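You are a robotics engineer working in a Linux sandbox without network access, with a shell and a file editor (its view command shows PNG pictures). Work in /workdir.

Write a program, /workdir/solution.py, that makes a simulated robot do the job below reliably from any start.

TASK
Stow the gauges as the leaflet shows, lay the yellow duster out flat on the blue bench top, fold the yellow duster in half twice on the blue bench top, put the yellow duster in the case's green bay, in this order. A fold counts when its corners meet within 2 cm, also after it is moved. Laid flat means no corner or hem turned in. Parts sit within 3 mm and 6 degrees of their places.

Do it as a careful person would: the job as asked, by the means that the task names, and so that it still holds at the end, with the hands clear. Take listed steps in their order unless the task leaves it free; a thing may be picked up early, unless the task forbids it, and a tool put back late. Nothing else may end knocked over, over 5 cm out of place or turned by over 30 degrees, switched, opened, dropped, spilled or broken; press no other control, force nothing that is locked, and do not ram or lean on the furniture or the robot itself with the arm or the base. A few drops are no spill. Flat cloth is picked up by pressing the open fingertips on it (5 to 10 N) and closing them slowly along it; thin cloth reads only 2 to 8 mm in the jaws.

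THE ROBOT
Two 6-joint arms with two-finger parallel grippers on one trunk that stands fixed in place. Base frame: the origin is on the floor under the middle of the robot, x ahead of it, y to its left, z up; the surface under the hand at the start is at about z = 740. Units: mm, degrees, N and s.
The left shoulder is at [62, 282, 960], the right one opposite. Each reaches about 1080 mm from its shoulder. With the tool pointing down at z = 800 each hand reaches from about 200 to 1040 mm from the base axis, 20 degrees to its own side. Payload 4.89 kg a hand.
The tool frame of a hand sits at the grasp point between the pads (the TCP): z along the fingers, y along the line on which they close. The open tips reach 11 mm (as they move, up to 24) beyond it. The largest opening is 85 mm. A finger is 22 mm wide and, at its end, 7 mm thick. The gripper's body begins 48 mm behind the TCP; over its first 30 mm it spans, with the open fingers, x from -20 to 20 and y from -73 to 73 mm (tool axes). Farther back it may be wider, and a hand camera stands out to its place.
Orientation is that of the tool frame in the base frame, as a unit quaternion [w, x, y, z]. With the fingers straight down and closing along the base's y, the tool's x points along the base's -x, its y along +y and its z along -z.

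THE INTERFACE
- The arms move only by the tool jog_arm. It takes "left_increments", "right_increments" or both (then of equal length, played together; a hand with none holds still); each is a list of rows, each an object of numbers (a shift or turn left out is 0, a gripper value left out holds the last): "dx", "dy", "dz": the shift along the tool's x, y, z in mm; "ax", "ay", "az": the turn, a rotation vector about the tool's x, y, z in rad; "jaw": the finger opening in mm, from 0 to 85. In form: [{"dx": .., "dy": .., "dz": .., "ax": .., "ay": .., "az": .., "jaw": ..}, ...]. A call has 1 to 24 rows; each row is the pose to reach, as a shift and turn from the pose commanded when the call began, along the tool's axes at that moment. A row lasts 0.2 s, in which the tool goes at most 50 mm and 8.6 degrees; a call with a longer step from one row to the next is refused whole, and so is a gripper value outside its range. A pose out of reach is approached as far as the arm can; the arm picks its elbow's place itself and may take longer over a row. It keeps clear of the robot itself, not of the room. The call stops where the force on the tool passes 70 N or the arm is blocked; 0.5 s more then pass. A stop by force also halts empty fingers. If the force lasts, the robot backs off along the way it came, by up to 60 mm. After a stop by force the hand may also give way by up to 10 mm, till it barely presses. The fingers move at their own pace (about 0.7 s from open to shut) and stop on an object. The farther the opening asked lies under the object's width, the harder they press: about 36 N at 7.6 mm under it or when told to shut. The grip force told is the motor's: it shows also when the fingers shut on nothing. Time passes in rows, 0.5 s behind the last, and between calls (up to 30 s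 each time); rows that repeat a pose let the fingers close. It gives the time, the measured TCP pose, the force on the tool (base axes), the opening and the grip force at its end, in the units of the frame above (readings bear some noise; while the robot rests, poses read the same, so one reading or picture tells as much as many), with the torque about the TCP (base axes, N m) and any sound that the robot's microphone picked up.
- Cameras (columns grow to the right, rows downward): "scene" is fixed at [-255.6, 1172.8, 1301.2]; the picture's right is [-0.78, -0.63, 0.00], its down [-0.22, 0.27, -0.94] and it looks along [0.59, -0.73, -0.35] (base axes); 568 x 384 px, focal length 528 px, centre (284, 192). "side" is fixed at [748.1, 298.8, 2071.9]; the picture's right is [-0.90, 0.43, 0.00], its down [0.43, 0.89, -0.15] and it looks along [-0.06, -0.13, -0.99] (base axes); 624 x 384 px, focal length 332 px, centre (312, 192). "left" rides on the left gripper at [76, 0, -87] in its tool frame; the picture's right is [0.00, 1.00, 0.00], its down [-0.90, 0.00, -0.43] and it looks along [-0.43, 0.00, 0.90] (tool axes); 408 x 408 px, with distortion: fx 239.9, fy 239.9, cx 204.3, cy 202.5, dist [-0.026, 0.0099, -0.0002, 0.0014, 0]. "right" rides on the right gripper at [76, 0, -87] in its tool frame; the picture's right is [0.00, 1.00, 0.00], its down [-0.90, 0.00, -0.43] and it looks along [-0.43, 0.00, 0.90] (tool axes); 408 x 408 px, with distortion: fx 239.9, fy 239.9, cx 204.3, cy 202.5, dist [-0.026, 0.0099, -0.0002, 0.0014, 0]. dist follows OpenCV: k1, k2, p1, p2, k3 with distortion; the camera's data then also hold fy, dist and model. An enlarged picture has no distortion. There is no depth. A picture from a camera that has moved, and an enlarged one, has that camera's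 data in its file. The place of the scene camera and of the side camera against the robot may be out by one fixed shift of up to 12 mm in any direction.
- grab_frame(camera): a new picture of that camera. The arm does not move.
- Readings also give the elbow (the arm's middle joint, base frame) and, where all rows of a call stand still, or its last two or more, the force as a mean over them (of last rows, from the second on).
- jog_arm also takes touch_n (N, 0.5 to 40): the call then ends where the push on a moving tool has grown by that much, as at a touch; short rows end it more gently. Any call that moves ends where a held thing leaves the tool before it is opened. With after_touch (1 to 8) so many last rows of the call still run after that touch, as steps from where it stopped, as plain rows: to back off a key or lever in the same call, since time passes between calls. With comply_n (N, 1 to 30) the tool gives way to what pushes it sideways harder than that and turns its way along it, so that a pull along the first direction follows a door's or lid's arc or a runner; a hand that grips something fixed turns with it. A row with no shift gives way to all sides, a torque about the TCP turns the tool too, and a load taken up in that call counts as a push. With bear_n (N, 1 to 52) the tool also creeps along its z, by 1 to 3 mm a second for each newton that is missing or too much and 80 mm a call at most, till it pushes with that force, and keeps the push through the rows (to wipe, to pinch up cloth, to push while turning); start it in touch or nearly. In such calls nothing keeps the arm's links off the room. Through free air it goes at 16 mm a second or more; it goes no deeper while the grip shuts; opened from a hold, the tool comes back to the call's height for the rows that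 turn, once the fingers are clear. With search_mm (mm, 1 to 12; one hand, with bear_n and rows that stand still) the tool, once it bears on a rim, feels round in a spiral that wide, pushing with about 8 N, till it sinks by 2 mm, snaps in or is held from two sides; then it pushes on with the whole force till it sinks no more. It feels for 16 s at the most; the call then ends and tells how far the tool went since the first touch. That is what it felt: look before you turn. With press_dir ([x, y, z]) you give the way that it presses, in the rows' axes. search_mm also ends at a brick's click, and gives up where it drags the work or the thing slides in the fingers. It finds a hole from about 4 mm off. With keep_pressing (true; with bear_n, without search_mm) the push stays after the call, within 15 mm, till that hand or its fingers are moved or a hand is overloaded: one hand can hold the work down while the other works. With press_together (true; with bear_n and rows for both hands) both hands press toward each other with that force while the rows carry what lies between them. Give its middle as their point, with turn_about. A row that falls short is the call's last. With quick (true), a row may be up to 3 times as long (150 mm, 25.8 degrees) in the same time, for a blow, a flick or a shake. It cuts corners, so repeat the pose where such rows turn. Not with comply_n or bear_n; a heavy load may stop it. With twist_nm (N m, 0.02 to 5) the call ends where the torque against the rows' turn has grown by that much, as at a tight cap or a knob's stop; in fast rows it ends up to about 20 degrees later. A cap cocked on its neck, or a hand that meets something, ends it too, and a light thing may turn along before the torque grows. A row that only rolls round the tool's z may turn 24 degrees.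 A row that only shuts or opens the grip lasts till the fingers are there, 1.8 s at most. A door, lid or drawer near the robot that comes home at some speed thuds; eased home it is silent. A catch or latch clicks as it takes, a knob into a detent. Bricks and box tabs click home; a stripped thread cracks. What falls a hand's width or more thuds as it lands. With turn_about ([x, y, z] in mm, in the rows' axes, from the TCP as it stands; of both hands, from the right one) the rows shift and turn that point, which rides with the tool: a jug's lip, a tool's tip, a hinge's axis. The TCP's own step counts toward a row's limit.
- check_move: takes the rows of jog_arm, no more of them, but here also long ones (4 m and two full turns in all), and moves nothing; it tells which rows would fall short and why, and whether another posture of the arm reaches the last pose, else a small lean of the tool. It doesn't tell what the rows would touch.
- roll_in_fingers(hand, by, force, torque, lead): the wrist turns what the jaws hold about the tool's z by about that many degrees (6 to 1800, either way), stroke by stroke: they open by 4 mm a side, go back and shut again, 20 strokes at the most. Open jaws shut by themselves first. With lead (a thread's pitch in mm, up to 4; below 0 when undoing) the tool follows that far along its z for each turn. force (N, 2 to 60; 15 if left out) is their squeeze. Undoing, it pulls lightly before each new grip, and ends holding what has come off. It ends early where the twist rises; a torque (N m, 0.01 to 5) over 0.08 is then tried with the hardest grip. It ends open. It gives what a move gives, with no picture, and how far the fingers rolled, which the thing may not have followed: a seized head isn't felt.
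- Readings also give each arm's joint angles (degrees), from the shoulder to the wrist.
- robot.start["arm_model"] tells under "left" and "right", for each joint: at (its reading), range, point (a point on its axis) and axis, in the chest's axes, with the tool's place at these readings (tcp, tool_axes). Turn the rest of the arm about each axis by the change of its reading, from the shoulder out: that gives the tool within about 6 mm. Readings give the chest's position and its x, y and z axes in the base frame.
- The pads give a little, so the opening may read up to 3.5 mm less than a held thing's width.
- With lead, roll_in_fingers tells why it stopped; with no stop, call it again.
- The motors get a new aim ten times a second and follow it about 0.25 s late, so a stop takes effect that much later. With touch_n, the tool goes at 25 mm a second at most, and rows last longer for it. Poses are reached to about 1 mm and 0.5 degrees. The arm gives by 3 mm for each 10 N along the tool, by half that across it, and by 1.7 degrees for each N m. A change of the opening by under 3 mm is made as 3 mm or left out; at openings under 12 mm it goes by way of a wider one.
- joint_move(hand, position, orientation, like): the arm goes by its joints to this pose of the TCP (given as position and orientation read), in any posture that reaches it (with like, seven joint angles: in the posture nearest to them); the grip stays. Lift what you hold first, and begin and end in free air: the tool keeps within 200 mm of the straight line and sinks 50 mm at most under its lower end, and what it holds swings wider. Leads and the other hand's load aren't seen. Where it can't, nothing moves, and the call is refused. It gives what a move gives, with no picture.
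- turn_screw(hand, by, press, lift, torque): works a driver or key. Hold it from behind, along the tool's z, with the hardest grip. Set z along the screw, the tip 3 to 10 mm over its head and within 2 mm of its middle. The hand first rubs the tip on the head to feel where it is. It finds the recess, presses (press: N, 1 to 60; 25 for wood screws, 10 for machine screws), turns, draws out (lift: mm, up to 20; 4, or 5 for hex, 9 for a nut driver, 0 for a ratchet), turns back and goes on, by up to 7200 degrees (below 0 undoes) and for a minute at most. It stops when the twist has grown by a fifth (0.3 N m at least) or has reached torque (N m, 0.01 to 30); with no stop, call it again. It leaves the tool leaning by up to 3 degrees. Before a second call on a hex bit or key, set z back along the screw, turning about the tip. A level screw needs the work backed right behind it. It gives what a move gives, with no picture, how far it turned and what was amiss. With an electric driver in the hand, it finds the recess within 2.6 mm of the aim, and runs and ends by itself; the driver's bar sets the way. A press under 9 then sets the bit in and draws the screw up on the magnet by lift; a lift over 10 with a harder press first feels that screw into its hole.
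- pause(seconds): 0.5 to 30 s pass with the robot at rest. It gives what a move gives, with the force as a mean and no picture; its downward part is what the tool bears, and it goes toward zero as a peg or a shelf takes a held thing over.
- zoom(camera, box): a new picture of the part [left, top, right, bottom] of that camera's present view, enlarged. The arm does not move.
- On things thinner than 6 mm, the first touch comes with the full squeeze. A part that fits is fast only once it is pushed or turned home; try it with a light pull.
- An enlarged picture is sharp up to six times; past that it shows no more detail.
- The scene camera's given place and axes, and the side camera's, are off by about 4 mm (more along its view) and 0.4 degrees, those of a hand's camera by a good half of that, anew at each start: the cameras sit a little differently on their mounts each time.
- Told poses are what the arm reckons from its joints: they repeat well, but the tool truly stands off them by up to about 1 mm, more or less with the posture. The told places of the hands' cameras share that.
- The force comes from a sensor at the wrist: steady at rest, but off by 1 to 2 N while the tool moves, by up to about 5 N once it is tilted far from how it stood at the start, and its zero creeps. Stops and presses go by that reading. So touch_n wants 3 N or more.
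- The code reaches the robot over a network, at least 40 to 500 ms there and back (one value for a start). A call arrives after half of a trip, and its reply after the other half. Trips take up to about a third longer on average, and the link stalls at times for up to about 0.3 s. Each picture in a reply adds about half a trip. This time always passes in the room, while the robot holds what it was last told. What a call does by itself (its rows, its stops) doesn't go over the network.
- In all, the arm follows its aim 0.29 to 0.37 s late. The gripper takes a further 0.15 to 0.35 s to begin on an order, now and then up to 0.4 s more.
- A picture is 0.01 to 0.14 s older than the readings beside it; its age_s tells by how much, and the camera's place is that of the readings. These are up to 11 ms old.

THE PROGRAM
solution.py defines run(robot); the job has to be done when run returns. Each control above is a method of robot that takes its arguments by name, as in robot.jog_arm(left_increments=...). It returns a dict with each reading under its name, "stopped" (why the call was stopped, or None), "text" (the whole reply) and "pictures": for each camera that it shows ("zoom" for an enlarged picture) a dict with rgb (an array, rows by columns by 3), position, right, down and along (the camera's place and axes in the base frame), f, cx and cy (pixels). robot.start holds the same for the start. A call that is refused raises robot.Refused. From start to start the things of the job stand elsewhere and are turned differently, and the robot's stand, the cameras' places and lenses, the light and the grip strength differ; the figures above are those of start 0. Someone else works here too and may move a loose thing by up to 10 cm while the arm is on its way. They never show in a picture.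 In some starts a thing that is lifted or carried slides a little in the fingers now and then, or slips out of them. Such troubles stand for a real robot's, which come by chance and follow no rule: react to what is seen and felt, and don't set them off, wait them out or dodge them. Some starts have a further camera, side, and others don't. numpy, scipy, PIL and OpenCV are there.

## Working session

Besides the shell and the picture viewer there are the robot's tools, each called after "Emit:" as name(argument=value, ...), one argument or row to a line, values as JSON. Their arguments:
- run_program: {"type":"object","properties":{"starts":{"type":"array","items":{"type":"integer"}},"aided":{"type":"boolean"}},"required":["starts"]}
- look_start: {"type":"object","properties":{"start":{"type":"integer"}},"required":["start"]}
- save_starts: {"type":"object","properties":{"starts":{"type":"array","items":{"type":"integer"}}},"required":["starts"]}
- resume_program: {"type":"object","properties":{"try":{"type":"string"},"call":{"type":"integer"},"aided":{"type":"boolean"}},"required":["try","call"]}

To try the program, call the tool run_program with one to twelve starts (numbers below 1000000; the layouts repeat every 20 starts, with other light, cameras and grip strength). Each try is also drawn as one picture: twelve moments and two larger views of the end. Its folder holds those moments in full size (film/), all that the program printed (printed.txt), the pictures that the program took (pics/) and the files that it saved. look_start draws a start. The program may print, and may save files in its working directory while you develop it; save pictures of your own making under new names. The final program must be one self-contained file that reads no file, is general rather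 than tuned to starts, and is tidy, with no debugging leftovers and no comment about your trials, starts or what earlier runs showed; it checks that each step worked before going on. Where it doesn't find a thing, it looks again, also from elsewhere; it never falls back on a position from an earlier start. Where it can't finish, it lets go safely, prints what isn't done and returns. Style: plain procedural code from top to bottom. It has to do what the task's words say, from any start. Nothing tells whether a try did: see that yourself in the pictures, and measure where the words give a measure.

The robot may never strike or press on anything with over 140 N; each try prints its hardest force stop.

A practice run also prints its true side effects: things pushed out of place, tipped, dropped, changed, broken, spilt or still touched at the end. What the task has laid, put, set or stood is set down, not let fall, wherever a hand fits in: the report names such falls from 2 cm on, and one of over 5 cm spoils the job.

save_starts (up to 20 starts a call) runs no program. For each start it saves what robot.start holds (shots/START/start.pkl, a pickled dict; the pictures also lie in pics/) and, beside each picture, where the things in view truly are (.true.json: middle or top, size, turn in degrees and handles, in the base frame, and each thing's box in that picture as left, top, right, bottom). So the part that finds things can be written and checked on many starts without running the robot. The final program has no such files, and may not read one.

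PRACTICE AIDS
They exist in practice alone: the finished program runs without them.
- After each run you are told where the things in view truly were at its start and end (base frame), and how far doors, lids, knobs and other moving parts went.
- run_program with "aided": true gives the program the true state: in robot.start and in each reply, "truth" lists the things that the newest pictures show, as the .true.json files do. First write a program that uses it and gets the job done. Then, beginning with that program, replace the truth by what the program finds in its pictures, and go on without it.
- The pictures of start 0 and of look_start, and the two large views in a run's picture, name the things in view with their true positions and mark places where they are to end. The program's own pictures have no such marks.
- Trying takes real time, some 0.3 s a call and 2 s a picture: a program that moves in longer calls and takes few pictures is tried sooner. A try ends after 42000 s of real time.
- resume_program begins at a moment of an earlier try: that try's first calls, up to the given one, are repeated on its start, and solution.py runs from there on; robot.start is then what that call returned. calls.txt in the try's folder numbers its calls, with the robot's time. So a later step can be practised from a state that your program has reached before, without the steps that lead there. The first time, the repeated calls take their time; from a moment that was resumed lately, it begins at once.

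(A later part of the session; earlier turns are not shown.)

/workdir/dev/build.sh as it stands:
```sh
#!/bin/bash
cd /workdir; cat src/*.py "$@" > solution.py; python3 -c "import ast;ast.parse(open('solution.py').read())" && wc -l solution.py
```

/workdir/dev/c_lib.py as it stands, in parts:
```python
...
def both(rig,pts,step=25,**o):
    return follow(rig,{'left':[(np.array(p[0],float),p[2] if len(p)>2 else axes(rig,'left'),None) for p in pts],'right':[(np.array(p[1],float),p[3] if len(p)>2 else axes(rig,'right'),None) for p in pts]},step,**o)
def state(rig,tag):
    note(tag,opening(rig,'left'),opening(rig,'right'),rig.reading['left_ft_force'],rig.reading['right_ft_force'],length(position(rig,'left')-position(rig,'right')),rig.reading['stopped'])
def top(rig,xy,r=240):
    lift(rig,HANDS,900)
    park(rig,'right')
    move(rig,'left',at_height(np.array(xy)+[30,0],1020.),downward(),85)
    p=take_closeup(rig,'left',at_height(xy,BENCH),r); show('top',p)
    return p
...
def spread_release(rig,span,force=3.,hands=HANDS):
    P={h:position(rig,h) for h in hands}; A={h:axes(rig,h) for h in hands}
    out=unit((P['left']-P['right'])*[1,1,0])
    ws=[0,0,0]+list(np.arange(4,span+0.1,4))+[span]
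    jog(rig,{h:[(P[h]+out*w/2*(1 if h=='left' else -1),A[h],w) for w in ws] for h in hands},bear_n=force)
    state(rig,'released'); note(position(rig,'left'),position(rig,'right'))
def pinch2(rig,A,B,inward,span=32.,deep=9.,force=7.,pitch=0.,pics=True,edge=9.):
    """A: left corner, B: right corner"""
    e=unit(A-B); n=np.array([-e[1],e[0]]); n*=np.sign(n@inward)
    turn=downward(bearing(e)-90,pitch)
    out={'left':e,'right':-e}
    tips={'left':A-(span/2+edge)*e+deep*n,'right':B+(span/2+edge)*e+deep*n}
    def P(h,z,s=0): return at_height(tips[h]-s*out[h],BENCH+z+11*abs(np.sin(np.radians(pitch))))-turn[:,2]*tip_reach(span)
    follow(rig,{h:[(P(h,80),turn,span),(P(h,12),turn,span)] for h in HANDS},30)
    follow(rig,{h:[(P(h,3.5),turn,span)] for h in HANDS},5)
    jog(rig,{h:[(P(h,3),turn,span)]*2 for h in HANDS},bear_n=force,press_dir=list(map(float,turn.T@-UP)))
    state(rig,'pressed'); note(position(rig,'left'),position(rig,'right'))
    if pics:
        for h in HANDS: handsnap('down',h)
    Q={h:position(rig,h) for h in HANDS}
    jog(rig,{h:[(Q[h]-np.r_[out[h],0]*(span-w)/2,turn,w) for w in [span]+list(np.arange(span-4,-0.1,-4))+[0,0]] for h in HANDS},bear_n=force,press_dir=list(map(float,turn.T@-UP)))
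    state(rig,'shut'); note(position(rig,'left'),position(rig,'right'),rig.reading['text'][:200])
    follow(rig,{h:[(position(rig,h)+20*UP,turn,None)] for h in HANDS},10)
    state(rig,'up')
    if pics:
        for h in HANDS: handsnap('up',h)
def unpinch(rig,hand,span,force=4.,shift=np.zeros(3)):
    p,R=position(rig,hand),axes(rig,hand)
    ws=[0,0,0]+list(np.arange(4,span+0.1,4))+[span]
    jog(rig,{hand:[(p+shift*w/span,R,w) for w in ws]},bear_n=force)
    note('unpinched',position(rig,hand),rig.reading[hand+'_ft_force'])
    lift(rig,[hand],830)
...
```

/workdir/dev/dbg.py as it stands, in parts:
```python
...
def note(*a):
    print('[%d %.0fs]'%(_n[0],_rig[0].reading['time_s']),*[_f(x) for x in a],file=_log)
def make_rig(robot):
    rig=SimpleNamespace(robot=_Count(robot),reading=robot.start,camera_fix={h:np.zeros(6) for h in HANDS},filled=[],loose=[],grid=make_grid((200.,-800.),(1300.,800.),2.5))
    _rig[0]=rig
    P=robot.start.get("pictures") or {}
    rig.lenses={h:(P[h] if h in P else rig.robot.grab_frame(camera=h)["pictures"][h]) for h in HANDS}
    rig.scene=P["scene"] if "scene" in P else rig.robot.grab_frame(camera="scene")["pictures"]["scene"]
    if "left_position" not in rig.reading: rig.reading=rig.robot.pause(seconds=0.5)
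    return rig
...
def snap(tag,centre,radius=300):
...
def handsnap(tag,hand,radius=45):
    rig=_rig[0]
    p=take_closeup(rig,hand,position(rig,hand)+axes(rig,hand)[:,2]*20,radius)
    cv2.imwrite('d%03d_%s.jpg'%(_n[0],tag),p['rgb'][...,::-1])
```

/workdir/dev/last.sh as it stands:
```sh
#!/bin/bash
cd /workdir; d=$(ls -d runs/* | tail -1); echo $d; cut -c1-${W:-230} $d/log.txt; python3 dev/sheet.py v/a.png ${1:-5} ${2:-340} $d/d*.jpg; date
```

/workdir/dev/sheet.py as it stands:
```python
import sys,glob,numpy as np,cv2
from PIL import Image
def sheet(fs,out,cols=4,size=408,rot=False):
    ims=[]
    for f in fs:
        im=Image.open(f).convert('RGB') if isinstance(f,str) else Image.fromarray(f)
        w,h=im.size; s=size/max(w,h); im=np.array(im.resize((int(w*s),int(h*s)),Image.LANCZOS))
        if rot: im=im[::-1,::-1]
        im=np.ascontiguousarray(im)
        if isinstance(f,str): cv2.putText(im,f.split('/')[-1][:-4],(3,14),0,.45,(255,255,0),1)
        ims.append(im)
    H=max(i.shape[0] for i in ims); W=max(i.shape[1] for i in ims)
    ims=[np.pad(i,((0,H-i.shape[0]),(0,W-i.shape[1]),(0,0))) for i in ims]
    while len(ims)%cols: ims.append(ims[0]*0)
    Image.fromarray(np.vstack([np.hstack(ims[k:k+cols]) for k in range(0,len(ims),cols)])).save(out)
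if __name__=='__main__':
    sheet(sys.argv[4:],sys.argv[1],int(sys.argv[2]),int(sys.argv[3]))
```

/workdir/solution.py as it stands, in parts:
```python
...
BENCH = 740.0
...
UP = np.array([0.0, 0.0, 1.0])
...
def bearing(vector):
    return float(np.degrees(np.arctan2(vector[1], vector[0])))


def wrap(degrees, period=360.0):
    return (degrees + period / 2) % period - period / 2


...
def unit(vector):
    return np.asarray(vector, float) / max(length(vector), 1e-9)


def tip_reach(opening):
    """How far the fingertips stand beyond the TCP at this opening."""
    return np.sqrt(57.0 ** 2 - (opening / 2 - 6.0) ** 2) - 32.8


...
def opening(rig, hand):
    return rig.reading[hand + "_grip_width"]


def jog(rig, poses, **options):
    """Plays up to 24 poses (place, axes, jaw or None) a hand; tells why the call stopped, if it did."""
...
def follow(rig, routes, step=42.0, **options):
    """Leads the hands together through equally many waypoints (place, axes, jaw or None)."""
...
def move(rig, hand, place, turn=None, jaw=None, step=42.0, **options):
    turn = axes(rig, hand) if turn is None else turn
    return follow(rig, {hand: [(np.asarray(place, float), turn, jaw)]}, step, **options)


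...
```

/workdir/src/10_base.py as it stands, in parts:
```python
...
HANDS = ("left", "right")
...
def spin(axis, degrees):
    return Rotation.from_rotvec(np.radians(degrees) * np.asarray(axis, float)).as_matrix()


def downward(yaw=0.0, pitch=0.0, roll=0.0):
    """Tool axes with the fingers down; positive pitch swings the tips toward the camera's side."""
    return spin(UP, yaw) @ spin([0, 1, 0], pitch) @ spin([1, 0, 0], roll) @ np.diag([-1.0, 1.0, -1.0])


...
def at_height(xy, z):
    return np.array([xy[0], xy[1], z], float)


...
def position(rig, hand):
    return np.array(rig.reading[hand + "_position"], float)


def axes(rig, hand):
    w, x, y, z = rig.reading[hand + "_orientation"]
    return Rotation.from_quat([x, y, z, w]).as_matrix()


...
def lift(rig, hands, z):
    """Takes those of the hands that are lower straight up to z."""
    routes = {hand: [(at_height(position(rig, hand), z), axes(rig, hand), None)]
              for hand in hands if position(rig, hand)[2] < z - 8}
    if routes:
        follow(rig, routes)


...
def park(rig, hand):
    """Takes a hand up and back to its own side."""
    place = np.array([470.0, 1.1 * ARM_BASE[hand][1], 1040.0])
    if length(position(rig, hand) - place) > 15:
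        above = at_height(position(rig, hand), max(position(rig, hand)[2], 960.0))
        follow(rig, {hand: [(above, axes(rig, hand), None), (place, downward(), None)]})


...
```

Emit:
resume_program(
  try="014_start42",
  call=259,
  aided=true,
)

```text
start 42: the program ran to its end; ended at 604 s after 37 calls; force stops 0; side effects: none; picture: runs/016_start42/film.png
truly, at the start (base frame, mm): small setting ring middle [357.0, -471.0, 748.0], turned 126.0 degrees; small master plug middle [652.0, -37.0, 762.0], turned -32.0 degrees; middle setting ring middle [677.0, -417.0, 748.0], turned -143.0 degrees; middle master plug middle [782.0, 44.0, 762.0], turned 101.0 degrees; large setting ring middle [460.0, -417.0, 748.0], turned -4.0 degrees; large master plug middle [658.0, 90.0, 762.0], turned -133.0 degrees; small vee block middle [746.0, -66.0, 755.0], turned -91.0 degrees; small vee block middle [555.0, -51.0, 755.0], turned 112.0 degrees; cylinder square middle [484.0, -98.0, 763.0], turned 71.0 degrees; yellow duster middle [455.0, 289.0, 756.0], its own corners [[487.0, 356.0, 741.0], [539.0, 242.0, 749.0], [470.0, 154.0, 741.0], [343.0, 365.0, 741.0]], 42% lying open; blue bench top top [650.0, -60.0, 740.0], turned -90.0 degrees; case's green bay top [443.0, -270.0, 750.0], turned -90.0 degrees; wooden case middle [515.0, -270.0, 757.0], turned -90.0 degrees
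truly, at the end (base frame, mm): small setting ring middle [564.0, -202.0, 770.0], turned 125.0 degrees; small master plug middle [659.0, -205.0, 772.0], turned -31.0 degrees; middle setting ring middle [563.0, -262.0, 770.0], turned -145.0 degrees; middle master plug middle [659.0, -266.0, 772.0], turned 102.0 degrees; large setting ring middle [563.0, -328.0, 770.0], turned -5.0 degrees; large master plug middle [659.0, -329.0, 772.0], turned -134.0 degrees; small vee block middle [613.0, -232.0, 765.0], turned 90.0 degrees; small vee block middle [613.0, -300.0, 765.0], turned -91.0 degrees; cylinder square middle [612.0, -345.0, 773.0], turned 69.0 degrees; yellow duster middle [545.0, 207.0, 742.0], its own corners [[679.0, 354.0, 741.0], [652.0, 95.0, 741.0], [397.0, 75.0, 741.0], [481.0, 272.0, 741.0]], 81% lying open; blue bench top top [650.0, -60.0, 740.0], turned -90.0 degrees; case's green bay top [440.0, -266.0, 750.0], turned -90.0 degrees; leaflet middle [903.0, -278.0, 873.0], turned -94.0 degrees; wooden case middle [511.0, -266.0, 757.0], turned -90.0 degrees
```

```bash
cd /workdir && dev/last.sh 5 340
```

```text
runs/016_start42
[4 524s] TRUTH start {'centre': [615.0, 134.0, 741.0], 'top_z': 757.0, 'own_corners': [[759.0, 272.0, 741.0], [721.0, 18.0, 741.0], [472.0, -4.0, 741.0], [498.0, 258.0, 741.0]], 'lies_open': 0.98}
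[8 537s] touch left [532.4 222.3 762.4] 1.82 [0.2, 0.1, 1.7]
[10 552s] shut left [533.1 222.3 765.7] 2.4 [0.0, -0.7, 7.1] None
[11 554s] up left 2.4 [-0.2, 0.2, 0.0]
[14 556s] TRUTH lifted {'centre': [580.0, 170.0, 770.0], 'top_z': 861.0, 'own_corners': [[701.0, 321.0, 744.0], [684.0, 58.0, 741.0], [424.0, 59.0, 741.0], [541.0, 216.0, 810.0]], 'lies_open': 0.75}
[17 565s] unpinched [514.5 240.5 762.9] [0.6, -0.4, 2.6]
[24 580s] touch right [687.5  55.  760.3] -0.28 [1.6, 0.1, 1.7]
[26 586s] shut right [687.7  54.7 763.5] 0.0 [1.2, -0.6, 6.0] None
[27 588s] up right 0.0 [1.3, 0.4, -0.4]
[30 590s] TRUTH lifted {'centre': [545.0, 207.0, 742.0], 'top_z': 758.0, 'own_corners': [[679.0, 354.0, 741.0], [652.0, 95.0, 741.0], [397.0, 75.0, 741.0], [481.0, 272.0, 741.0]], 'lies_open': 0.81}
[33 599s] unpinched [705.6  36.4 760.3] [-0.2, 1.4, 3.5]
[37 603s] TRUTH end {'centre': [545.0, 207.0, 742.0], 'top_z': 758.0, 'own_corners': [[679.0, 354.0, 741.0], [652.0, 95.0, 741.0], [397.0, 75.0, 741.0], [481.0, 272.0, 741.0]], 'lies_open': 0.81}
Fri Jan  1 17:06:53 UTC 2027
```

View /workdir/v/a.png

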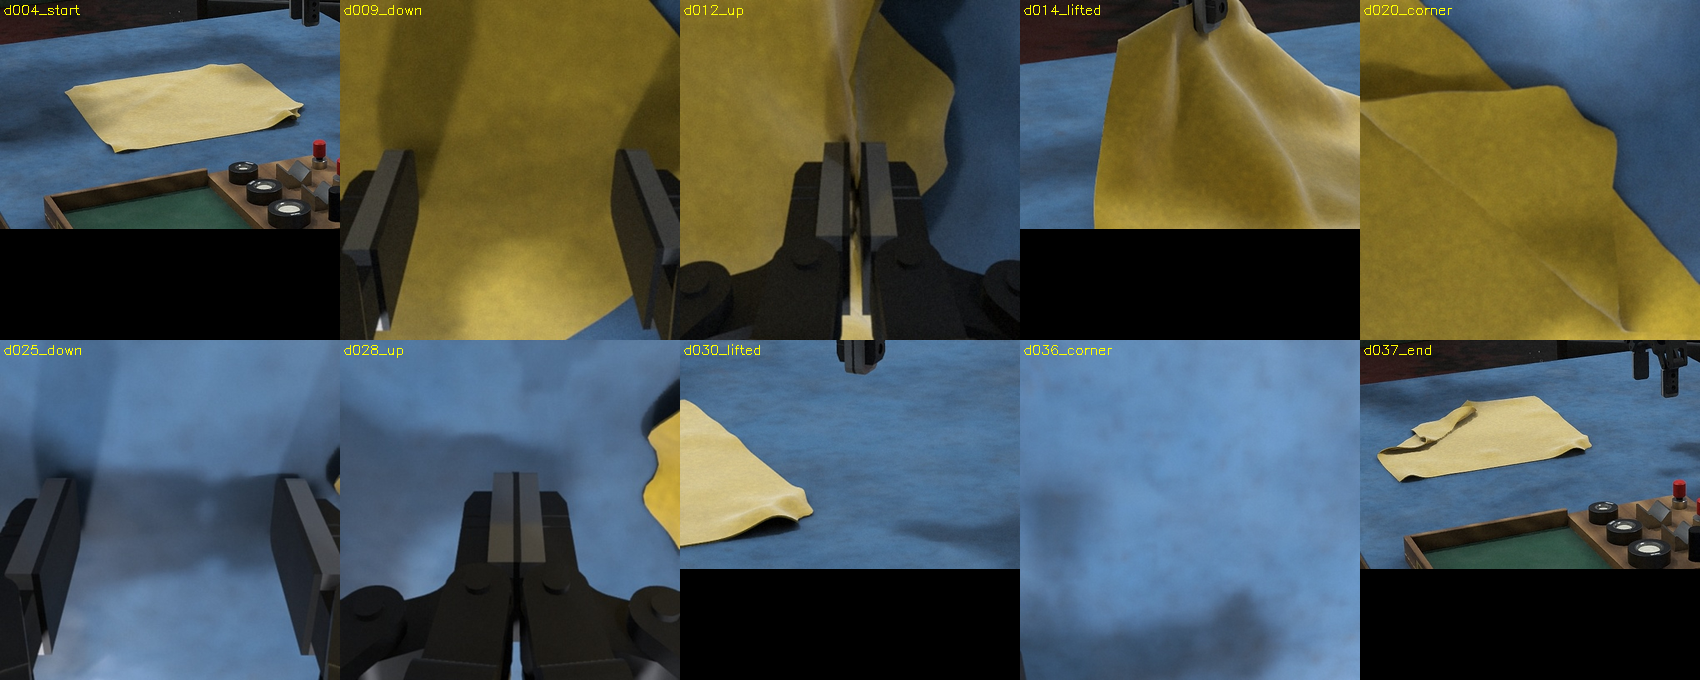

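```bash
cd /workdir
cat > dev/c1.py <<'E'
def run(robot):
    rig=make_rig(robot)
    SP=52.
    t=snap('start',(500,150,760))
    C=np.array(t['own_corners'])[:,:2]
    mid=np.array(t['centre'])[:2]
    pinch2(rig,C[0],C[1],mid-C[1],span=SP,deep=10.,edge=12.)
    l,r=position(rig,'left'),position(rig,'right')
    D=downward(0,-35)
    both(rig,[(at_height(l,850),at_height(r,850),axes(rig,'left'),axes(rig,'right')),((430,222,1060),(430,58,1060),D,D)],30)
    state(rig,'hang')
    both(rig,[((430,255,1060),(430,25,1060))],1.5,touch_n=3.)
    state(rig,'stretch')
    snap('hang2',(420,140,930),180)
    yl,yr=position(rig,'left')[1]-2,position(rig,'right')[1]+2
    for path,tag,R in ((((430,1040),(490,1000),(570,910)),'half',D),(((650,830),(700,790),(740,770)),'laid',downward())):
        both(rig,[((x,yl,z),(x,yr,z),R,R) for x,z in path])
        state(rig,tag)
        snap(tag,(570,140,800),180)
    spread_release(rig,SP,4.)
    lift(rig,HANDS,900)
    snap('free',(600,140,760),180)
E
dev/build.sh dev/dbg.py dev/c_lib.py dev/c1.py
```

```text
1065 solution.py
```

Emit:
resume_program(
  try="012_start42",
  call=236,
  aided=true,
)

```text
start 42: the program ran to its end; ended at 525 s after 23 calls; force stops 0; side effects: none; picture: runs/017_start42/film.png
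truly, at the start (base frame, mm): small setting ring middle [357.0, -471.0, 748.0], turned 126.0 degrees; small master plug middle [652.0, -37.0, 762.0], turned -32.0 degrees; middle setting ring middle [677.0, -417.0, 748.0], turned -143.0 degrees; middle master plug middle [782.0, 44.0, 762.0], turned 101.0 degrees; large setting ring middle [460.0, -417.0, 748.0], turned -4.0 degrees; large master plug middle [658.0, 90.0, 762.0], turned -133.0 degrees; small vee block middle [746.0, -66.0, 755.0], turned -91.0 degrees; small vee block middle [555.0, -51.0, 755.0], turned 112.0 degrees; cylinder square middle [484.0, -98.0, 763.0], turned 71.0 degrees; yellow duster middle [455.0, 289.0, 756.0], its own corners [[487.0, 356.0, 741.0], [539.0, 242.0, 749.0], [470.0, 154.0, 741.0], [343.0, 365.0, 741.0]], 42% lying open; blue bench top top [650.0, -60.0, 740.0], turned -90.0 degrees; case's green bay top [443.0, -270.0, 750.0], turned -90.0 degrees; wooden case middle [515.0, -270.0, 757.0], turned -90.0 degrees
truly, at the end (base frame, mm): small setting ring middle [564.0, -202.0, 770.0], turned 125.0 degrees; small master plug middle [659.0, -205.0, 772.0], turned -31.0 degrees; middle setting ring middle [563.0, -262.0, 770.0], turned -145.0 degrees; middle master plug middle [659.0, -266.0, 772.0], turned 102.0 degrees; large setting ring middle [563.0, -328.0, 770.0], turned -5.0 degrees; large master plug middle [659.0, -329.0, 772.0], turned -134.0 degrees; small vee block middle [613.0, -232.0, 765.0], turned 90.0 degrees; small vee block middle [613.0, -300.0, 765.0], turned -91.0 degrees; cylinder square middle [612.0, -345.0, 773.0], turned 69.0 degrees; yellow duster middle [609.0, 140.0, 741.0], its own corners [[750.0, 285.0, 744.0], [750.0, -1.0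, 741.0], [472.0, -3.0, 741.0], [534.0, 227.0, 741.0]], 99% lying open; blue bench top top [650.0, -60.0, 740.0], turned -90.0 degrees; case's green bay top [440.0, -266.0, 750.0], turned -90.0 degrees; leaflet middle [903.0, -278.0, 873.0], turned -94.0 degrees; wooden case middle [511.0, -266.0, 757.0], turned -90.0 degrees
```

```bash
cd /workdir && dev/last.sh 5 340 | grep -v '^left_'; tail -1 runs/017*/calls.txt
```

```text
runs/017_start42
[4 486s] TRUTH start {'centre': [477.0, 154.0, 743.0], 'top_z': 761.0, 'own_corners': [[581.0, 321.0, 747.0], [640.0, 43.0, 741.0], [387.0, -7.0, 741.0], [411.0, 251.0, 741.0]], 'lies_open': 0.88}
[7 495s] pressed 52.5 52.5 [-1.0, -0.1, 7.2] [0.8, -0.3, 6.1] 208.35 None
[7 495s] [579.5 282.1 762. ] [622.8  78.3 761.8]
[10 501s] shut 2.9 3.5 [-0.9, 1.3, 6.6] [2.0, -2.2, 7.5] 157.78 None
[10 501s] [585.4 257.6 765.7] [617.9 103.2 765.4] time_s: 500.7
[11 503s] up 2.9 2.4 [-0.3, -0.1, 0.1] [1.0, 0.0, -0.2] 156.79 None
[14 508s] hang 2.9 2.4 [0.0, 0.2, -0.6] [1.8, 0.3, 2.0] 163.9 None
[15 510s] stretch 2.9 2.4 [0.2, -1.9, -0.6] [1.8, 2.4, 1.9] 183.5 stopped in row 10 (right hand): the force on the tool changed by as much as
[16 510s] TRUTH hang2 {'centre': [413.0, 136.0, 925.0], 'top_z': 1060.0, 'own_corners': [[461.0, 243.0, 1034.0], [460.0, 41.0, 1032.0], [400.0, -7.0, 797.0], [424.0, 259.0, 795.0]], 'lies_open': 0.2}
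[17 514s] half 2.9 2.4 [-0.7, 0.2, -0.1] [2.0, 0.5, 2.2] 180.8 None
[18 514s] TRUTH half {'centre': [523.0, 139.0, 797.0], 'top_z': 909.0, 'own_corners': [[602.0, 242.0, 885.0], [602.0, 42.0, 882.0], [442.0, -6.0, 741.0], [484.0, 221.0, 741.0]], 'lies_open': 0.53}
[19 517s] laid 2.9 2.4 [0.0, 0.2, 0.2] [1.0, 0.0, 0.1] 181.42 None
[20 517s] TRUTH laid {'centre': [609.0, 140.0, 743.0], 'top_z': 763.0, 'own_corners': [[751.0, 249.0, 744.0], [748.0, 32.0, 741.0], [472.0, -3.0, 741.0], [533.0, 226.0, 741.0]], 'lies_open': 0.9}
[21 522s] released 52.5 52.0 [0.1, -1.3, 2.6] [1.0, 0.9, 2.1] 232.2 None
[21 522s] [740.1 256.5 762.2] [738.6  24.3 762. ]
[23 524s] TRUTH free {'centre': [609.0, 140.0, 741.0], 'top_z': 753.0, 'own_corners': [[750.0, 285.0, 744.0], [750.0, -1.0, 741.0], [472.0, -3.0, 741.0], [534.0, 227.0, 741.0]], 'lies_open': 0.99}
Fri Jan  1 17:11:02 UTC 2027
259 524.5 s zoom
```

View /workdir/v/a.png

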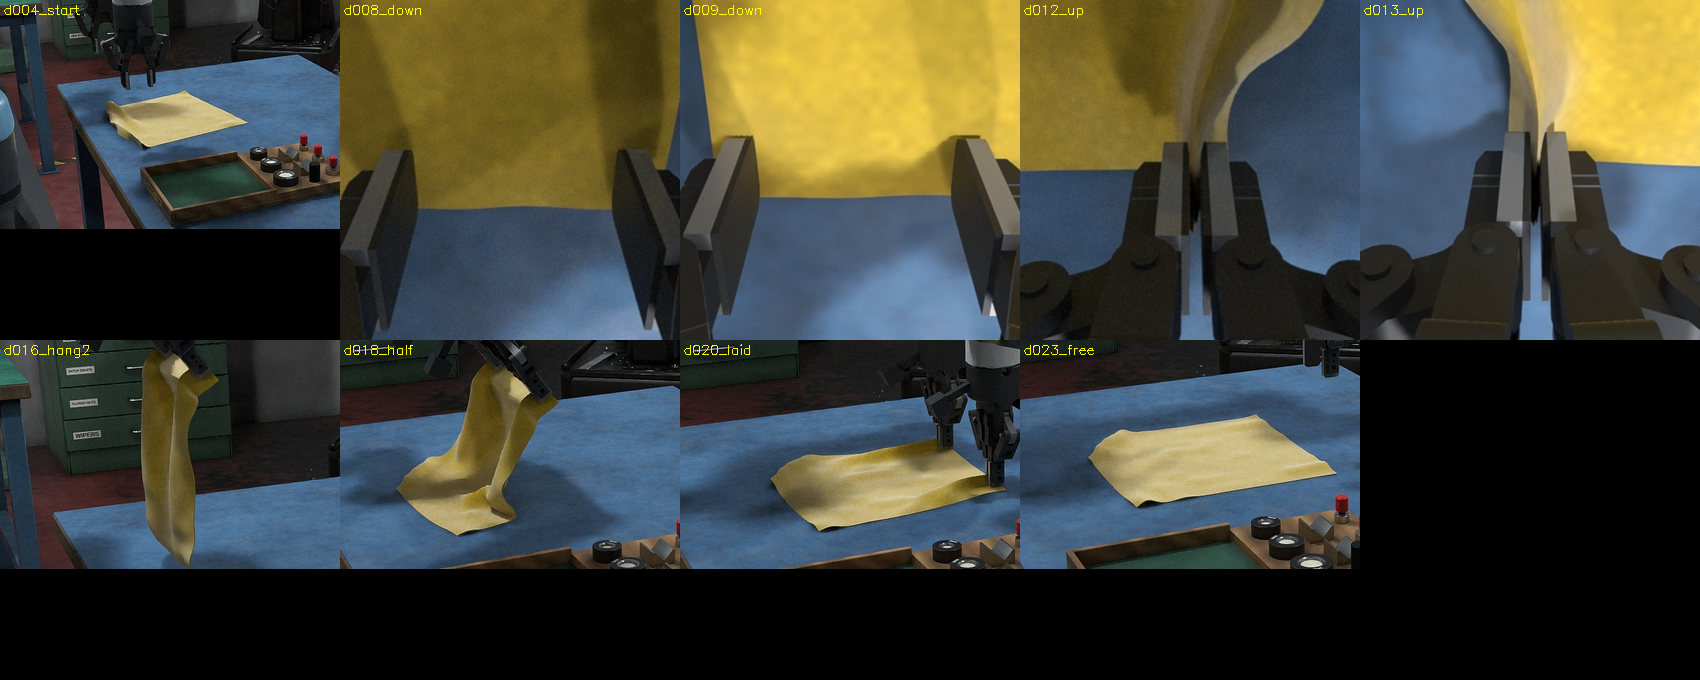

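```bash
cd /workdir
sed -i "s/,rig.reading\['text'\]\[:200\])/)/" dev/c_lib.py
cat > dev/c1.py <<'E'
def run(robot):
    rig=make_rig(robot)
    SP=52.
    t=snap('start',(600,150,760),180)
    C=np.array(t['own_corners'])[:,:2]
    mid=np.array(t['centre'])[:2]
    pinch2(rig,C[0],C[1],mid-C[1],span=SP,deep=10.,edge=12.,pics=False)
    l,r=position(rig,'left'),position(rig,'right')
    D=downward(0,-35)
    both(rig,[((700,222,900),(700,58,900),D,D),((760,222,1050),(760,58,1050),D,D)],30)
    both(rig,[((760,255,1050),(760,25,1050))],1.5,touch_n=3.)
    state(rig,'stretch')
    snap('hang',(700,140,900),180)
    yl,yr=position(rig,'left')[1]-2,position(rig,'right')[1]+2
    def go(path,R,step=25): both(rig,[((x,yl,z),(x,yr,z),R,R) for x,z in path],step)
    go(((760,1020),(690,975),(630,920)),D); snap('a',(660,140,820),180)
    go(((575,865),),D); t=snap('b',(660,140,820),180)
    go(((610,850),(640,825)),downward(0,-20)); t=snap('c',(660,140,790),180)
    C=np.array(t['own_corners'])
    x=C[2,0]-10
    go(((x-20,795),(x,772)),downward()); t=snap('d',(660,140,790),180)
    spread_release(rig,SP,4.)
    lift(rig,HANDS,900)
    snap('free',(640,140,760),180)
    top(rig,(640,140),190)
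E
dev/build.sh dev/dbg.py dev/c_lib.py dev/c1.py
```

```text
1068 solution.py
```

Emit:
resume_program(
  try="017_start42",
  call=259,
  aided=true,
)

```text
start 42: the program ran to its end; ended at 569 s after 26 calls; force stops 0; side effects: none; picture: runs/018_start42/film.png
truly, at the start (base frame, mm): small setting ring middle [357.0, -471.0, 748.0], turned 126.0 degrees; small master plug middle [652.0, -37.0, 762.0], turned -32.0 degrees; middle setting ring middle [677.0, -417.0, 748.0], turned -143.0 degrees; middle master plug middle [782.0, 44.0, 762.0], turned 101.0 degrees; large setting ring middle [460.0, -417.0, 748.0], turned -4.0 degrees; large master plug middle [658.0, 90.0, 762.0], turned -133.0 degrees; small vee block middle [746.0, -66.0, 755.0], turned -91.0 degrees; small vee block middle [555.0, -51.0, 755.0], turned 112.0 degrees; cylinder square middle [484.0, -98.0, 763.0], turned 71.0 degrees; yellow duster middle [455.0, 289.0, 756.0], its own corners [[487.0, 356.0, 741.0], [539.0, 242.0, 749.0], [470.0, 154.0, 741.0], [343.0, 365.0, 741.0]], 42% lying open; blue bench top top [650.0, -60.0, 740.0], turned -90.0 degrees; case's green bay top [443.0, -270.0, 750.0], turned -90.0 degrees; wooden case middle [515.0, -270.0, 757.0], turned -90.0 degrees
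truly, at the end (base frame, mm): small setting ring middle [564.0, -202.0, 770.0], turned 125.0 degrees; small master plug middle [659.0, -205.0, 772.0], turned -31.0 degrees; middle setting ring middle [563.0, -262.0, 770.0], turned -145.0 degrees; middle master plug middle [659.0, -266.0, 772.0], turned 102.0 degrees; large setting ring middle [563.0, -328.0, 770.0], turned -5.0 degrees; large master plug middle [659.0, -329.0, 772.0], turned -134.0 degrees; small vee block middle [613.0, -232.0, 765.0], turned 90.0 degrees; small vee block middle [613.0, -300.0, 765.0], turned -91.0 degrees; cylinder square middle [612.0, -345.0, 773.0], turned 69.0 degrees; yellow duster middle [649.0, 138.0, 742.0], its own corners [[715.0, 283.0, 745.0], [712.0, -3.0, 744.0], [717.0, -8.0, 744.0], [715.0, 279.0, 743.0]], 50% lying open; blue bench top top [650.0, -60.0, 740.0], turned -90.0 degrees; case's green bay top [440.0, -266.0, 750.0], turned -90.0 degrees; wooden case middle [511.0, -266.0, 757.0], turned -90.0 degrees
```

```bash
cd /workdir && dev/last.sh 4 420; tail -1 runs/018*/calls.txt
```

```text
runs/018_start42
[4 524s] TRUTH start {'centre': [609.0, 140.0, 741.0], 'top_z': 753.0, 'own_corners': [[750.0, 285.0, 744.0], [750.0, -1.0, 741.0], [472.0, -3.0, 741.0], [534.0, 227.0, 741.0]], 'lies_open': 0.99}
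[7 532s] pressed 52.8 52.0 [-1.7, -0.1, 7.7] [0.5, -0.6, 6.7] 209.7 None
[7 532s] [740.9 247.1 762. ] [740.4  37.4 762. ]
[8 536s] shut 2.9 3.2 [1.2, 0.7, 6.1] [1.4, -2.0, 7.1] 159.1 None
[8 536s] [741.1 221.6 765.8] [740.4  62.5 765.4]
[9 538s] up 2.9 2.9 [-0.2, -0.1, 0.2] [1.2, -0.1, 0.1] 158.8 None
[11 544s] stretch 2.9 2.9 [-0.1, -1.7, -0.6] [2.5, 2.1, 2.4] 184.1 stopped in row 10 (right hand): the force on the tool changed by as much as
[12 544s] TRUTH hang {'centre': [742.0, 137.0, 914.0], 'top_z': 1050.0, 'own_corners': [[790.0, 245.0, 1025.0], [791.0, 44.0, 1021.0], [730.0, -3.0, 784.0], [751.0, 258.0, 786.0]], 'lies_open': 0.21}
[14 548s] TRUTH a {'centre': [638.0, 137.0, 802.0], 'top_z': 919.0, 'own_corners': [[660.0, 243.0, 895.0], [662.0, 45.0, 891.0], [716.0, -2.0, 745.0], [707.0, 277.0, 746.0]], 'lies_open': 0.4}
[16 550s] TRUTH b {'centre': [607.0, 138.0, 771.0], 'top_z': 864.0, 'own_corners': [[605.0, 243.0, 840.0], [607.0, 46.0, 835.0], [714.0, -2.0, 745.0], [707.0, 278.0, 746.0]], 'lies_open': 0.58}
[18 552s] TRUTH c {'centre': [625.0, 138.0, 756.0], 'top_z': 821.0, 'own_corners': [[663.0, 241.0, 791.0], [663.0, 45.0, 789.0], [714.0, -2.0, 745.0], [708.0, 278.0, 746.0]], 'lies_open': 0.57}
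[20 555s] TRUTH d {'centre': [649.0, 139.0, 744.0], 'top_z': 765.0, 'own_corners': [[714.0, 248.0, 745.0], [710.0, 33.0, 743.0], [715.0, -5.0, 746.0], [714.0, 278.0, 747.0]], 'lies_open': 0.49}
[21 560s] released 52.0 52.0 [-0.7, -2.3, 3.3] [1.5, 1.2, 2.0] 232.8 None
[21 560s] [704.3 256.8 763.1] [703.8  24.  763.2]
[23 562s] TRUTH free {'centre': [649.0, 138.0, 742.0], 'top_z': 750.0, 'own_corners': [[715.0, 283.0, 745.0], [712.0, -3.0, 744.0], [717.0, -8.0, 744.0], [715.0, 279.0, 743.0]], 'lies_open': 0.5}
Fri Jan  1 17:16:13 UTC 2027
285 569.0 s zoom
```

View /workdir/v/a.png

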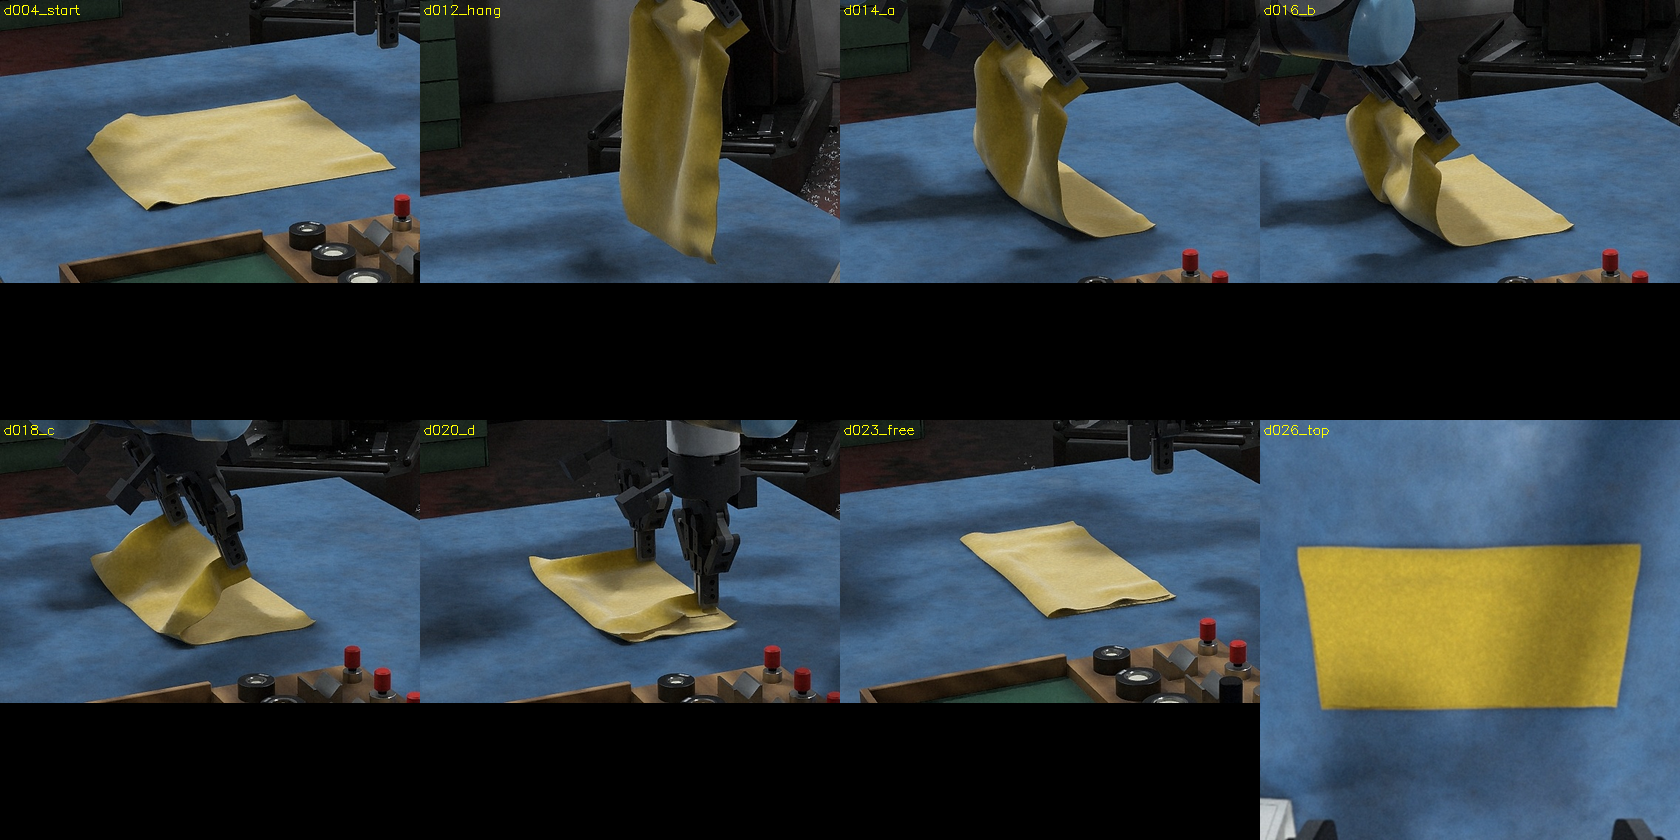

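```bash
cd /workdir
cat >> dev/c_lib.py <<'E'
def pinch1(rig,hand,xy,out,span=52.,force=7.,keep=1.,pics=True,layers=2):
    """close along 'out'; keep=1: inner finger stays"""
    out=unit(out); turn=downward(wrap(bearing(out)-90,180))
    def P(z): return at_height(xy,BENCH+z+tip_reach(span))
    follow(rig,{hand:[(P(80),turn,span),(P(16),turn,span)]},30)
    move(rig,hand,P(2+2*layers),turn,step=5)
    jog(rig,{hand:[(P(2+2*layers),turn,span)]*2},bear_n=force)
    note('pressed',position(rig,hand),rig.reading[hand+'_ft_force'])
    Q=position(rig,hand)
    jog(rig,{hand:[(Q-keep*np.r_[out,0]*(span-w)/2,turn,w) for w in [span]+list(np.arange(span-4,-0.1,-4))+[0,0]]},bear_n=force)
    note('shut',position(rig,hand),opening(rig,hand),rig.reading[hand+'_ft_force'])
    move(rig,hand,position(rig,hand)+20*UP,turn,step=10)
    note('up',opening(rig,hand))
    if pics: handsnap('up',hand,70)
E
cat > dev/c1.py <<'E'
def run(robot):
    rig=make_rig(robot)
    SP=52.
    h='left'
    x=646
    pinch1(rig,h,(x,281-12-SP/2),(0,1),SP)
    D=downward()
    def go(path,step=25): follow(rig,{h:[(np.array([x,y,z],float),D,None) for y,z in path]},step)
    go(((200,900),(240,1030)),30)
    t=snap('hang',(650,240,900),180)
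    z0=1030-(min(c[2] for c in t['own_corners'])-741); note('z0',z0)
    go(((240,z0+15),(170,z0-30),(110,z0-85))); snap('a',(650,160,820),150)
    go(((60,z0-135),)); t=snap('b',(650,140,800),150)
    C=np.array(t['own_corners']); y=(C[1,1]+C[2,1])/2-12-SP
    go(((y-30,815),(y+12,800))); t=snap('c',(650,140,780),120)
    go(((y,775),)); t=snap('d',(650,140,770),120)
    unpinch(rig,h,SP,shift=np.array([0,SP/2,0]))
    lift(rig,HANDS,900)
    snap('free',(650,140,750),120)
    top(rig,(650,140),140)
E
dev/build.sh dev/dbg.py dev/c_lib.py dev/c1.py
```

```text
1077 solution.py
```

Emit:
resume_program(
  try="018_start42",
  call=285,
  aided=true,
)

```text
start 42: the program ran to its end; ended at 608 s after 25 calls; force stops 0; side effects: none; picture: runs/019_start42/film.png
truly, at the start (base frame, mm): small setting ring middle [357.0, -471.0, 748.0], turned 126.0 degrees; small master plug middle [652.0, -37.0, 762.0], turned -32.0 degrees; middle setting ring middle [677.0, -417.0, 748.0], turned -143.0 degrees; middle master plug middle [782.0, 44.0, 762.0], turned 101.0 degrees; large setting ring middle [460.0, -417.0, 748.0], turned -4.0 degrees; large master plug middle [658.0, 90.0, 762.0], turned -133.0 degrees; small vee block middle [746.0, -66.0, 755.0], turned -91.0 degrees; small vee block middle [555.0, -51.0, 755.0], turned 112.0 degrees; cylinder square middle [484.0, -98.0, 763.0], turned 71.0 degrees; yellow duster middle [455.0, 289.0, 756.0], its own corners [[487.0, 356.0, 741.0], [539.0, 242.0, 749.0], [470.0, 154.0, 741.0], [343.0, 365.0, 741.0]], 42% lying open; blue bench top top [650.0, -60.0, 740.0], turned -90.0 degrees; case's green bay top [443.0, -270.0, 750.0], turned -90.0 degrees; wooden case middle [515.0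, -270.0, 757.0], turned -90.0 degrees
truly, at the end (base frame, mm): small setting ring middle [564.0, -202.0, 770.0], turned 125.0 degrees; small master plug middle [659.0, -205.0, 772.0], turned -31.0 degrees; middle setting ring middle [563.0, -262.0, 770.0], turned -145.0 degrees; middle master plug middle [659.0, -266.0, 772.0], turned 102.0 degrees; large setting ring middle [563.0, -328.0, 770.0], turned -5.0 degrees; large master plug middle [659.0, -329.0, 772.0], turned -134.0 degrees; small vee block middle [613.0, -232.0, 765.0], turned 90.0 degrees; small vee block middle [613.0, -300.0, 765.0], turned -91.0 degrees; cylinder square middle [612.0, -345.0, 773.0], turned 69.0 degrees; yellow duster middle [632.0, 140.0, 750.0], its own corners [[708.0, 191.0, 750.0], [687.0, 194.0, 741.0], [644.0, 214.0, 743.0], [635.0, 172.0, 746.0]], 30% lying open; blue bench top top [650.0, -60.0, 740.0], turned -90.0 degrees; case's green bay top [440.0, -266.0, 750.0], turned -90.0 degrees; wooden case middle [511.0, -266.0, 757.0], turned -90.0 degrees
```

```bash
cd /workdir && dev/last.sh 4 420; tail -1 runs/019*/calls.txt
```

```text
runs/019_start42
[6 577s] pressed [646.2 243.2 763.1] [-0.3, -0.3, 3.3]
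[7 581s] shut [646.2 218.2 766.6] 2.9 [0.1, 1.6, 7.5]
[8 583s] up 2.9
[11 586s] TRUTH hang {'centre': [632.0, 245.0, 878.0], 'top_z': 1023.0, 'own_corners': [[704.0, 271.0, 991.0], [679.0, 253.0, 767.0], [653.0, 207.0, 745.0], [600.0, 290.0, 844.0]], 'lies_open': 0.14}
[11 586s] z0 1026.0
[13 590s] TRUTH a {'centre': [629.0, 144.0, 808.0], 'top_z': 934.0, 'own_corners': [[711.0, 130.0, 902.0], [685.0, 178.0, 741.0], [649.0, 203.0, 743.0], [610.0, 185.0, 763.0]], 'lies_open': 0.21}
[15 592s] TRUTH b {'centre': [631.0, 117.0, 781.0], 'top_z': 885.0, 'own_corners': [[708.0, 86.0, 853.0], [685.0, 177.0, 741.0], [649.0, 203.0, 743.0], [633.0, 162.0, 757.0]], 'lies_open': 0.28}
[17 595s] TRUTH c {'centre': [630.0, 132.0, 755.0], 'top_z': 794.0, 'own_corners': [[708.0, 162.0, 757.0], [684.0, 185.0, 741.0], [642.0, 207.0, 743.0], [633.0, 166.0, 759.0]], 'lies_open': 0.28}
[19 597s] TRUTH d {'centre': [633.0, 128.0, 749.0], 'top_z': 775.0, 'own_corners': [[697.0, 167.0, 742.0], [689.0, 184.0, 741.0], [643.0, 206.0, 744.0], [637.0, 163.0, 747.0]], 'lies_open': 0.3}
[20 602s] unpinched [645.5 152.1 766.4] [0.0, -0.5, 1.7]
[23 605s] TRUTH free {'centre': [632.0, 140.0, 750.0], 'top_z': 779.0, 'own_corners': [[708.0, 191.0, 750.0], [687.0, 194.0, 741.0], [644.0, 214.0, 743.0], [635.0, 172.0, 746.0]], 'lies_open': 0.3}
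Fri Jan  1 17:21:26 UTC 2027
310 607.4 s zoom
```

View /workdir/v/a.png

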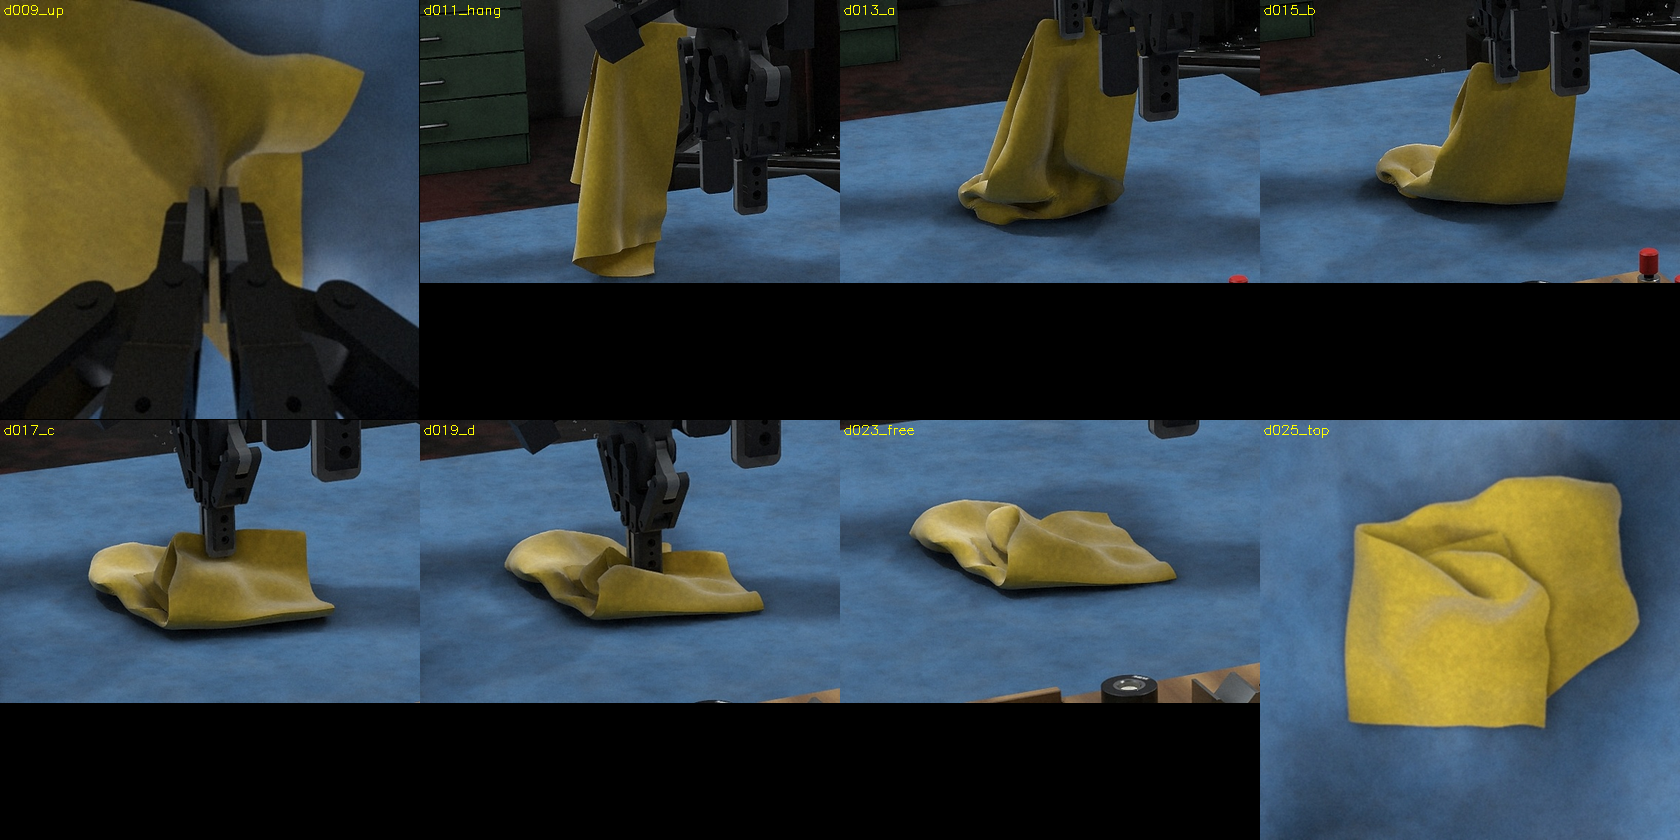

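```bash
cd /workdir
cat >> dev/c_lib.py <<'E'
def sweep_pose(pin,out,w,roll,z):
    o=np.r_[unit(out),0.]; base=downward(wrap(bearing(out)-90,180))
    turn=spin(np.cross(UP,o),roll)@base
    side=np.sign(base[:,1]@o)*turn[:,1]
    return at_height(pin,z)+side*w/2-turn[:,2]*tip_reach(w),turn
def sweep(rig,hand,edge,out,span=60.,thick=2.9,force=10.,pics=True,gap=4.,maxroll=5.,probe=False):
    out=unit(out); pin=np.array(edge)-(span-gap)*out
    def roll(w): return min(np.degrees(np.arctan(thick/(w+7))),maxroll)
    def P(z,w=span,r=None): return sweep_pose(pin,out,w,roll(w) if r is None else r,BENCH+z)+(w,)
    follow(rig,{hand:[P(80),P(18)]},30)
    follow(rig,{hand:[P(thick+3)]},5)
    t0=np.array(rig.reading[hand+'_wrist_torque']); f0=np.array(rig.reading[hand+'_ft_force'])
    for r in ((0,1.5,3,4.5,None) if probe else (None,)):
        jog(rig,{hand:[P(thick+1,span,r)]*6},bear_n=force)
        note('pressed',r,position(rig,hand)-P(0,span,r)[0],rig.reading[hand+'_ft_force']-f0,rig.reading[hand+'_wrist_torque']-t0)
    if pics: handsnap('down',hand,70)
    z=position(rig,hand)[2]-P(0)[0][2]-1.
    half=span-28
    jog(rig,{hand:[P(z,w) for w in np.arange(span,half-0.1,-4)]},bear_n=force)
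    note('half',position(rig,hand)-P(0,half)[0],rig.reading[hand+'_ft_force']-f0,rig.reading[hand+'_wrist_torque']-t0)
    if pics: handsnap('half',hand,70)
    jog(rig,{hand:[P(z,w) for w in list(np.arange(half,-0.1,-4))+[0,0]]},bear_n=force)
    note('shut',opening(rig,hand),rig.reading[hand+'_ft_force'])
    move(rig,hand,position(rig,hand)+25*UP,downward(wrap(bearing(out)-90,180)),step=10)
    note('up',opening(rig,hand))
    if pics: handsnap('up',hand,70)
E
cat > dev/c1.py <<'E'
def run(robot):
    rig=make_rig(robot)
    SP=60.
    h='left'
    x=646
    park(rig,'right')
    sweep(rig,h,(x,283),(0,1),SP,probe=True)
    D=downward()
    def go(path,step=25): follow(rig,{h:[(np.array([x,y,z],float),D,None) for y,z in path]},step)
    go(((200,900),(240,1030)),30)
    t=snap('hang',(650,240,900),180)
    z0=1030-(min(c[2] for c in t['own_corners'])-741); note('z0',z0)
    go(((240,z0+15),(170,z0-30),(110,z0-85))); snap('a',(650,160,820),150)
    go(((60,z0-135),)); t=snap('b',(650,140,800),150)
    C=np.array(t['own_corners']); y=(C[1,1]+C[2,1])/2-SP+4
    go(((y-30,815),(y+5,800))); t=snap('c',(650,140,780),120)
    go(((y,775),)); t=snap('d',(650,140,770),120)
    unpinch(rig,h,SP,shift=np.array([0,SP/2,0]))
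    lift(rig,HANDS,900)
    snap('free',(650,140,750),120)
    top(rig,(650,140),140)
E
dev/build.sh dev/dbg.py dev/c_lib.py dev/c1.py
```

```text
1104 solution.py
```

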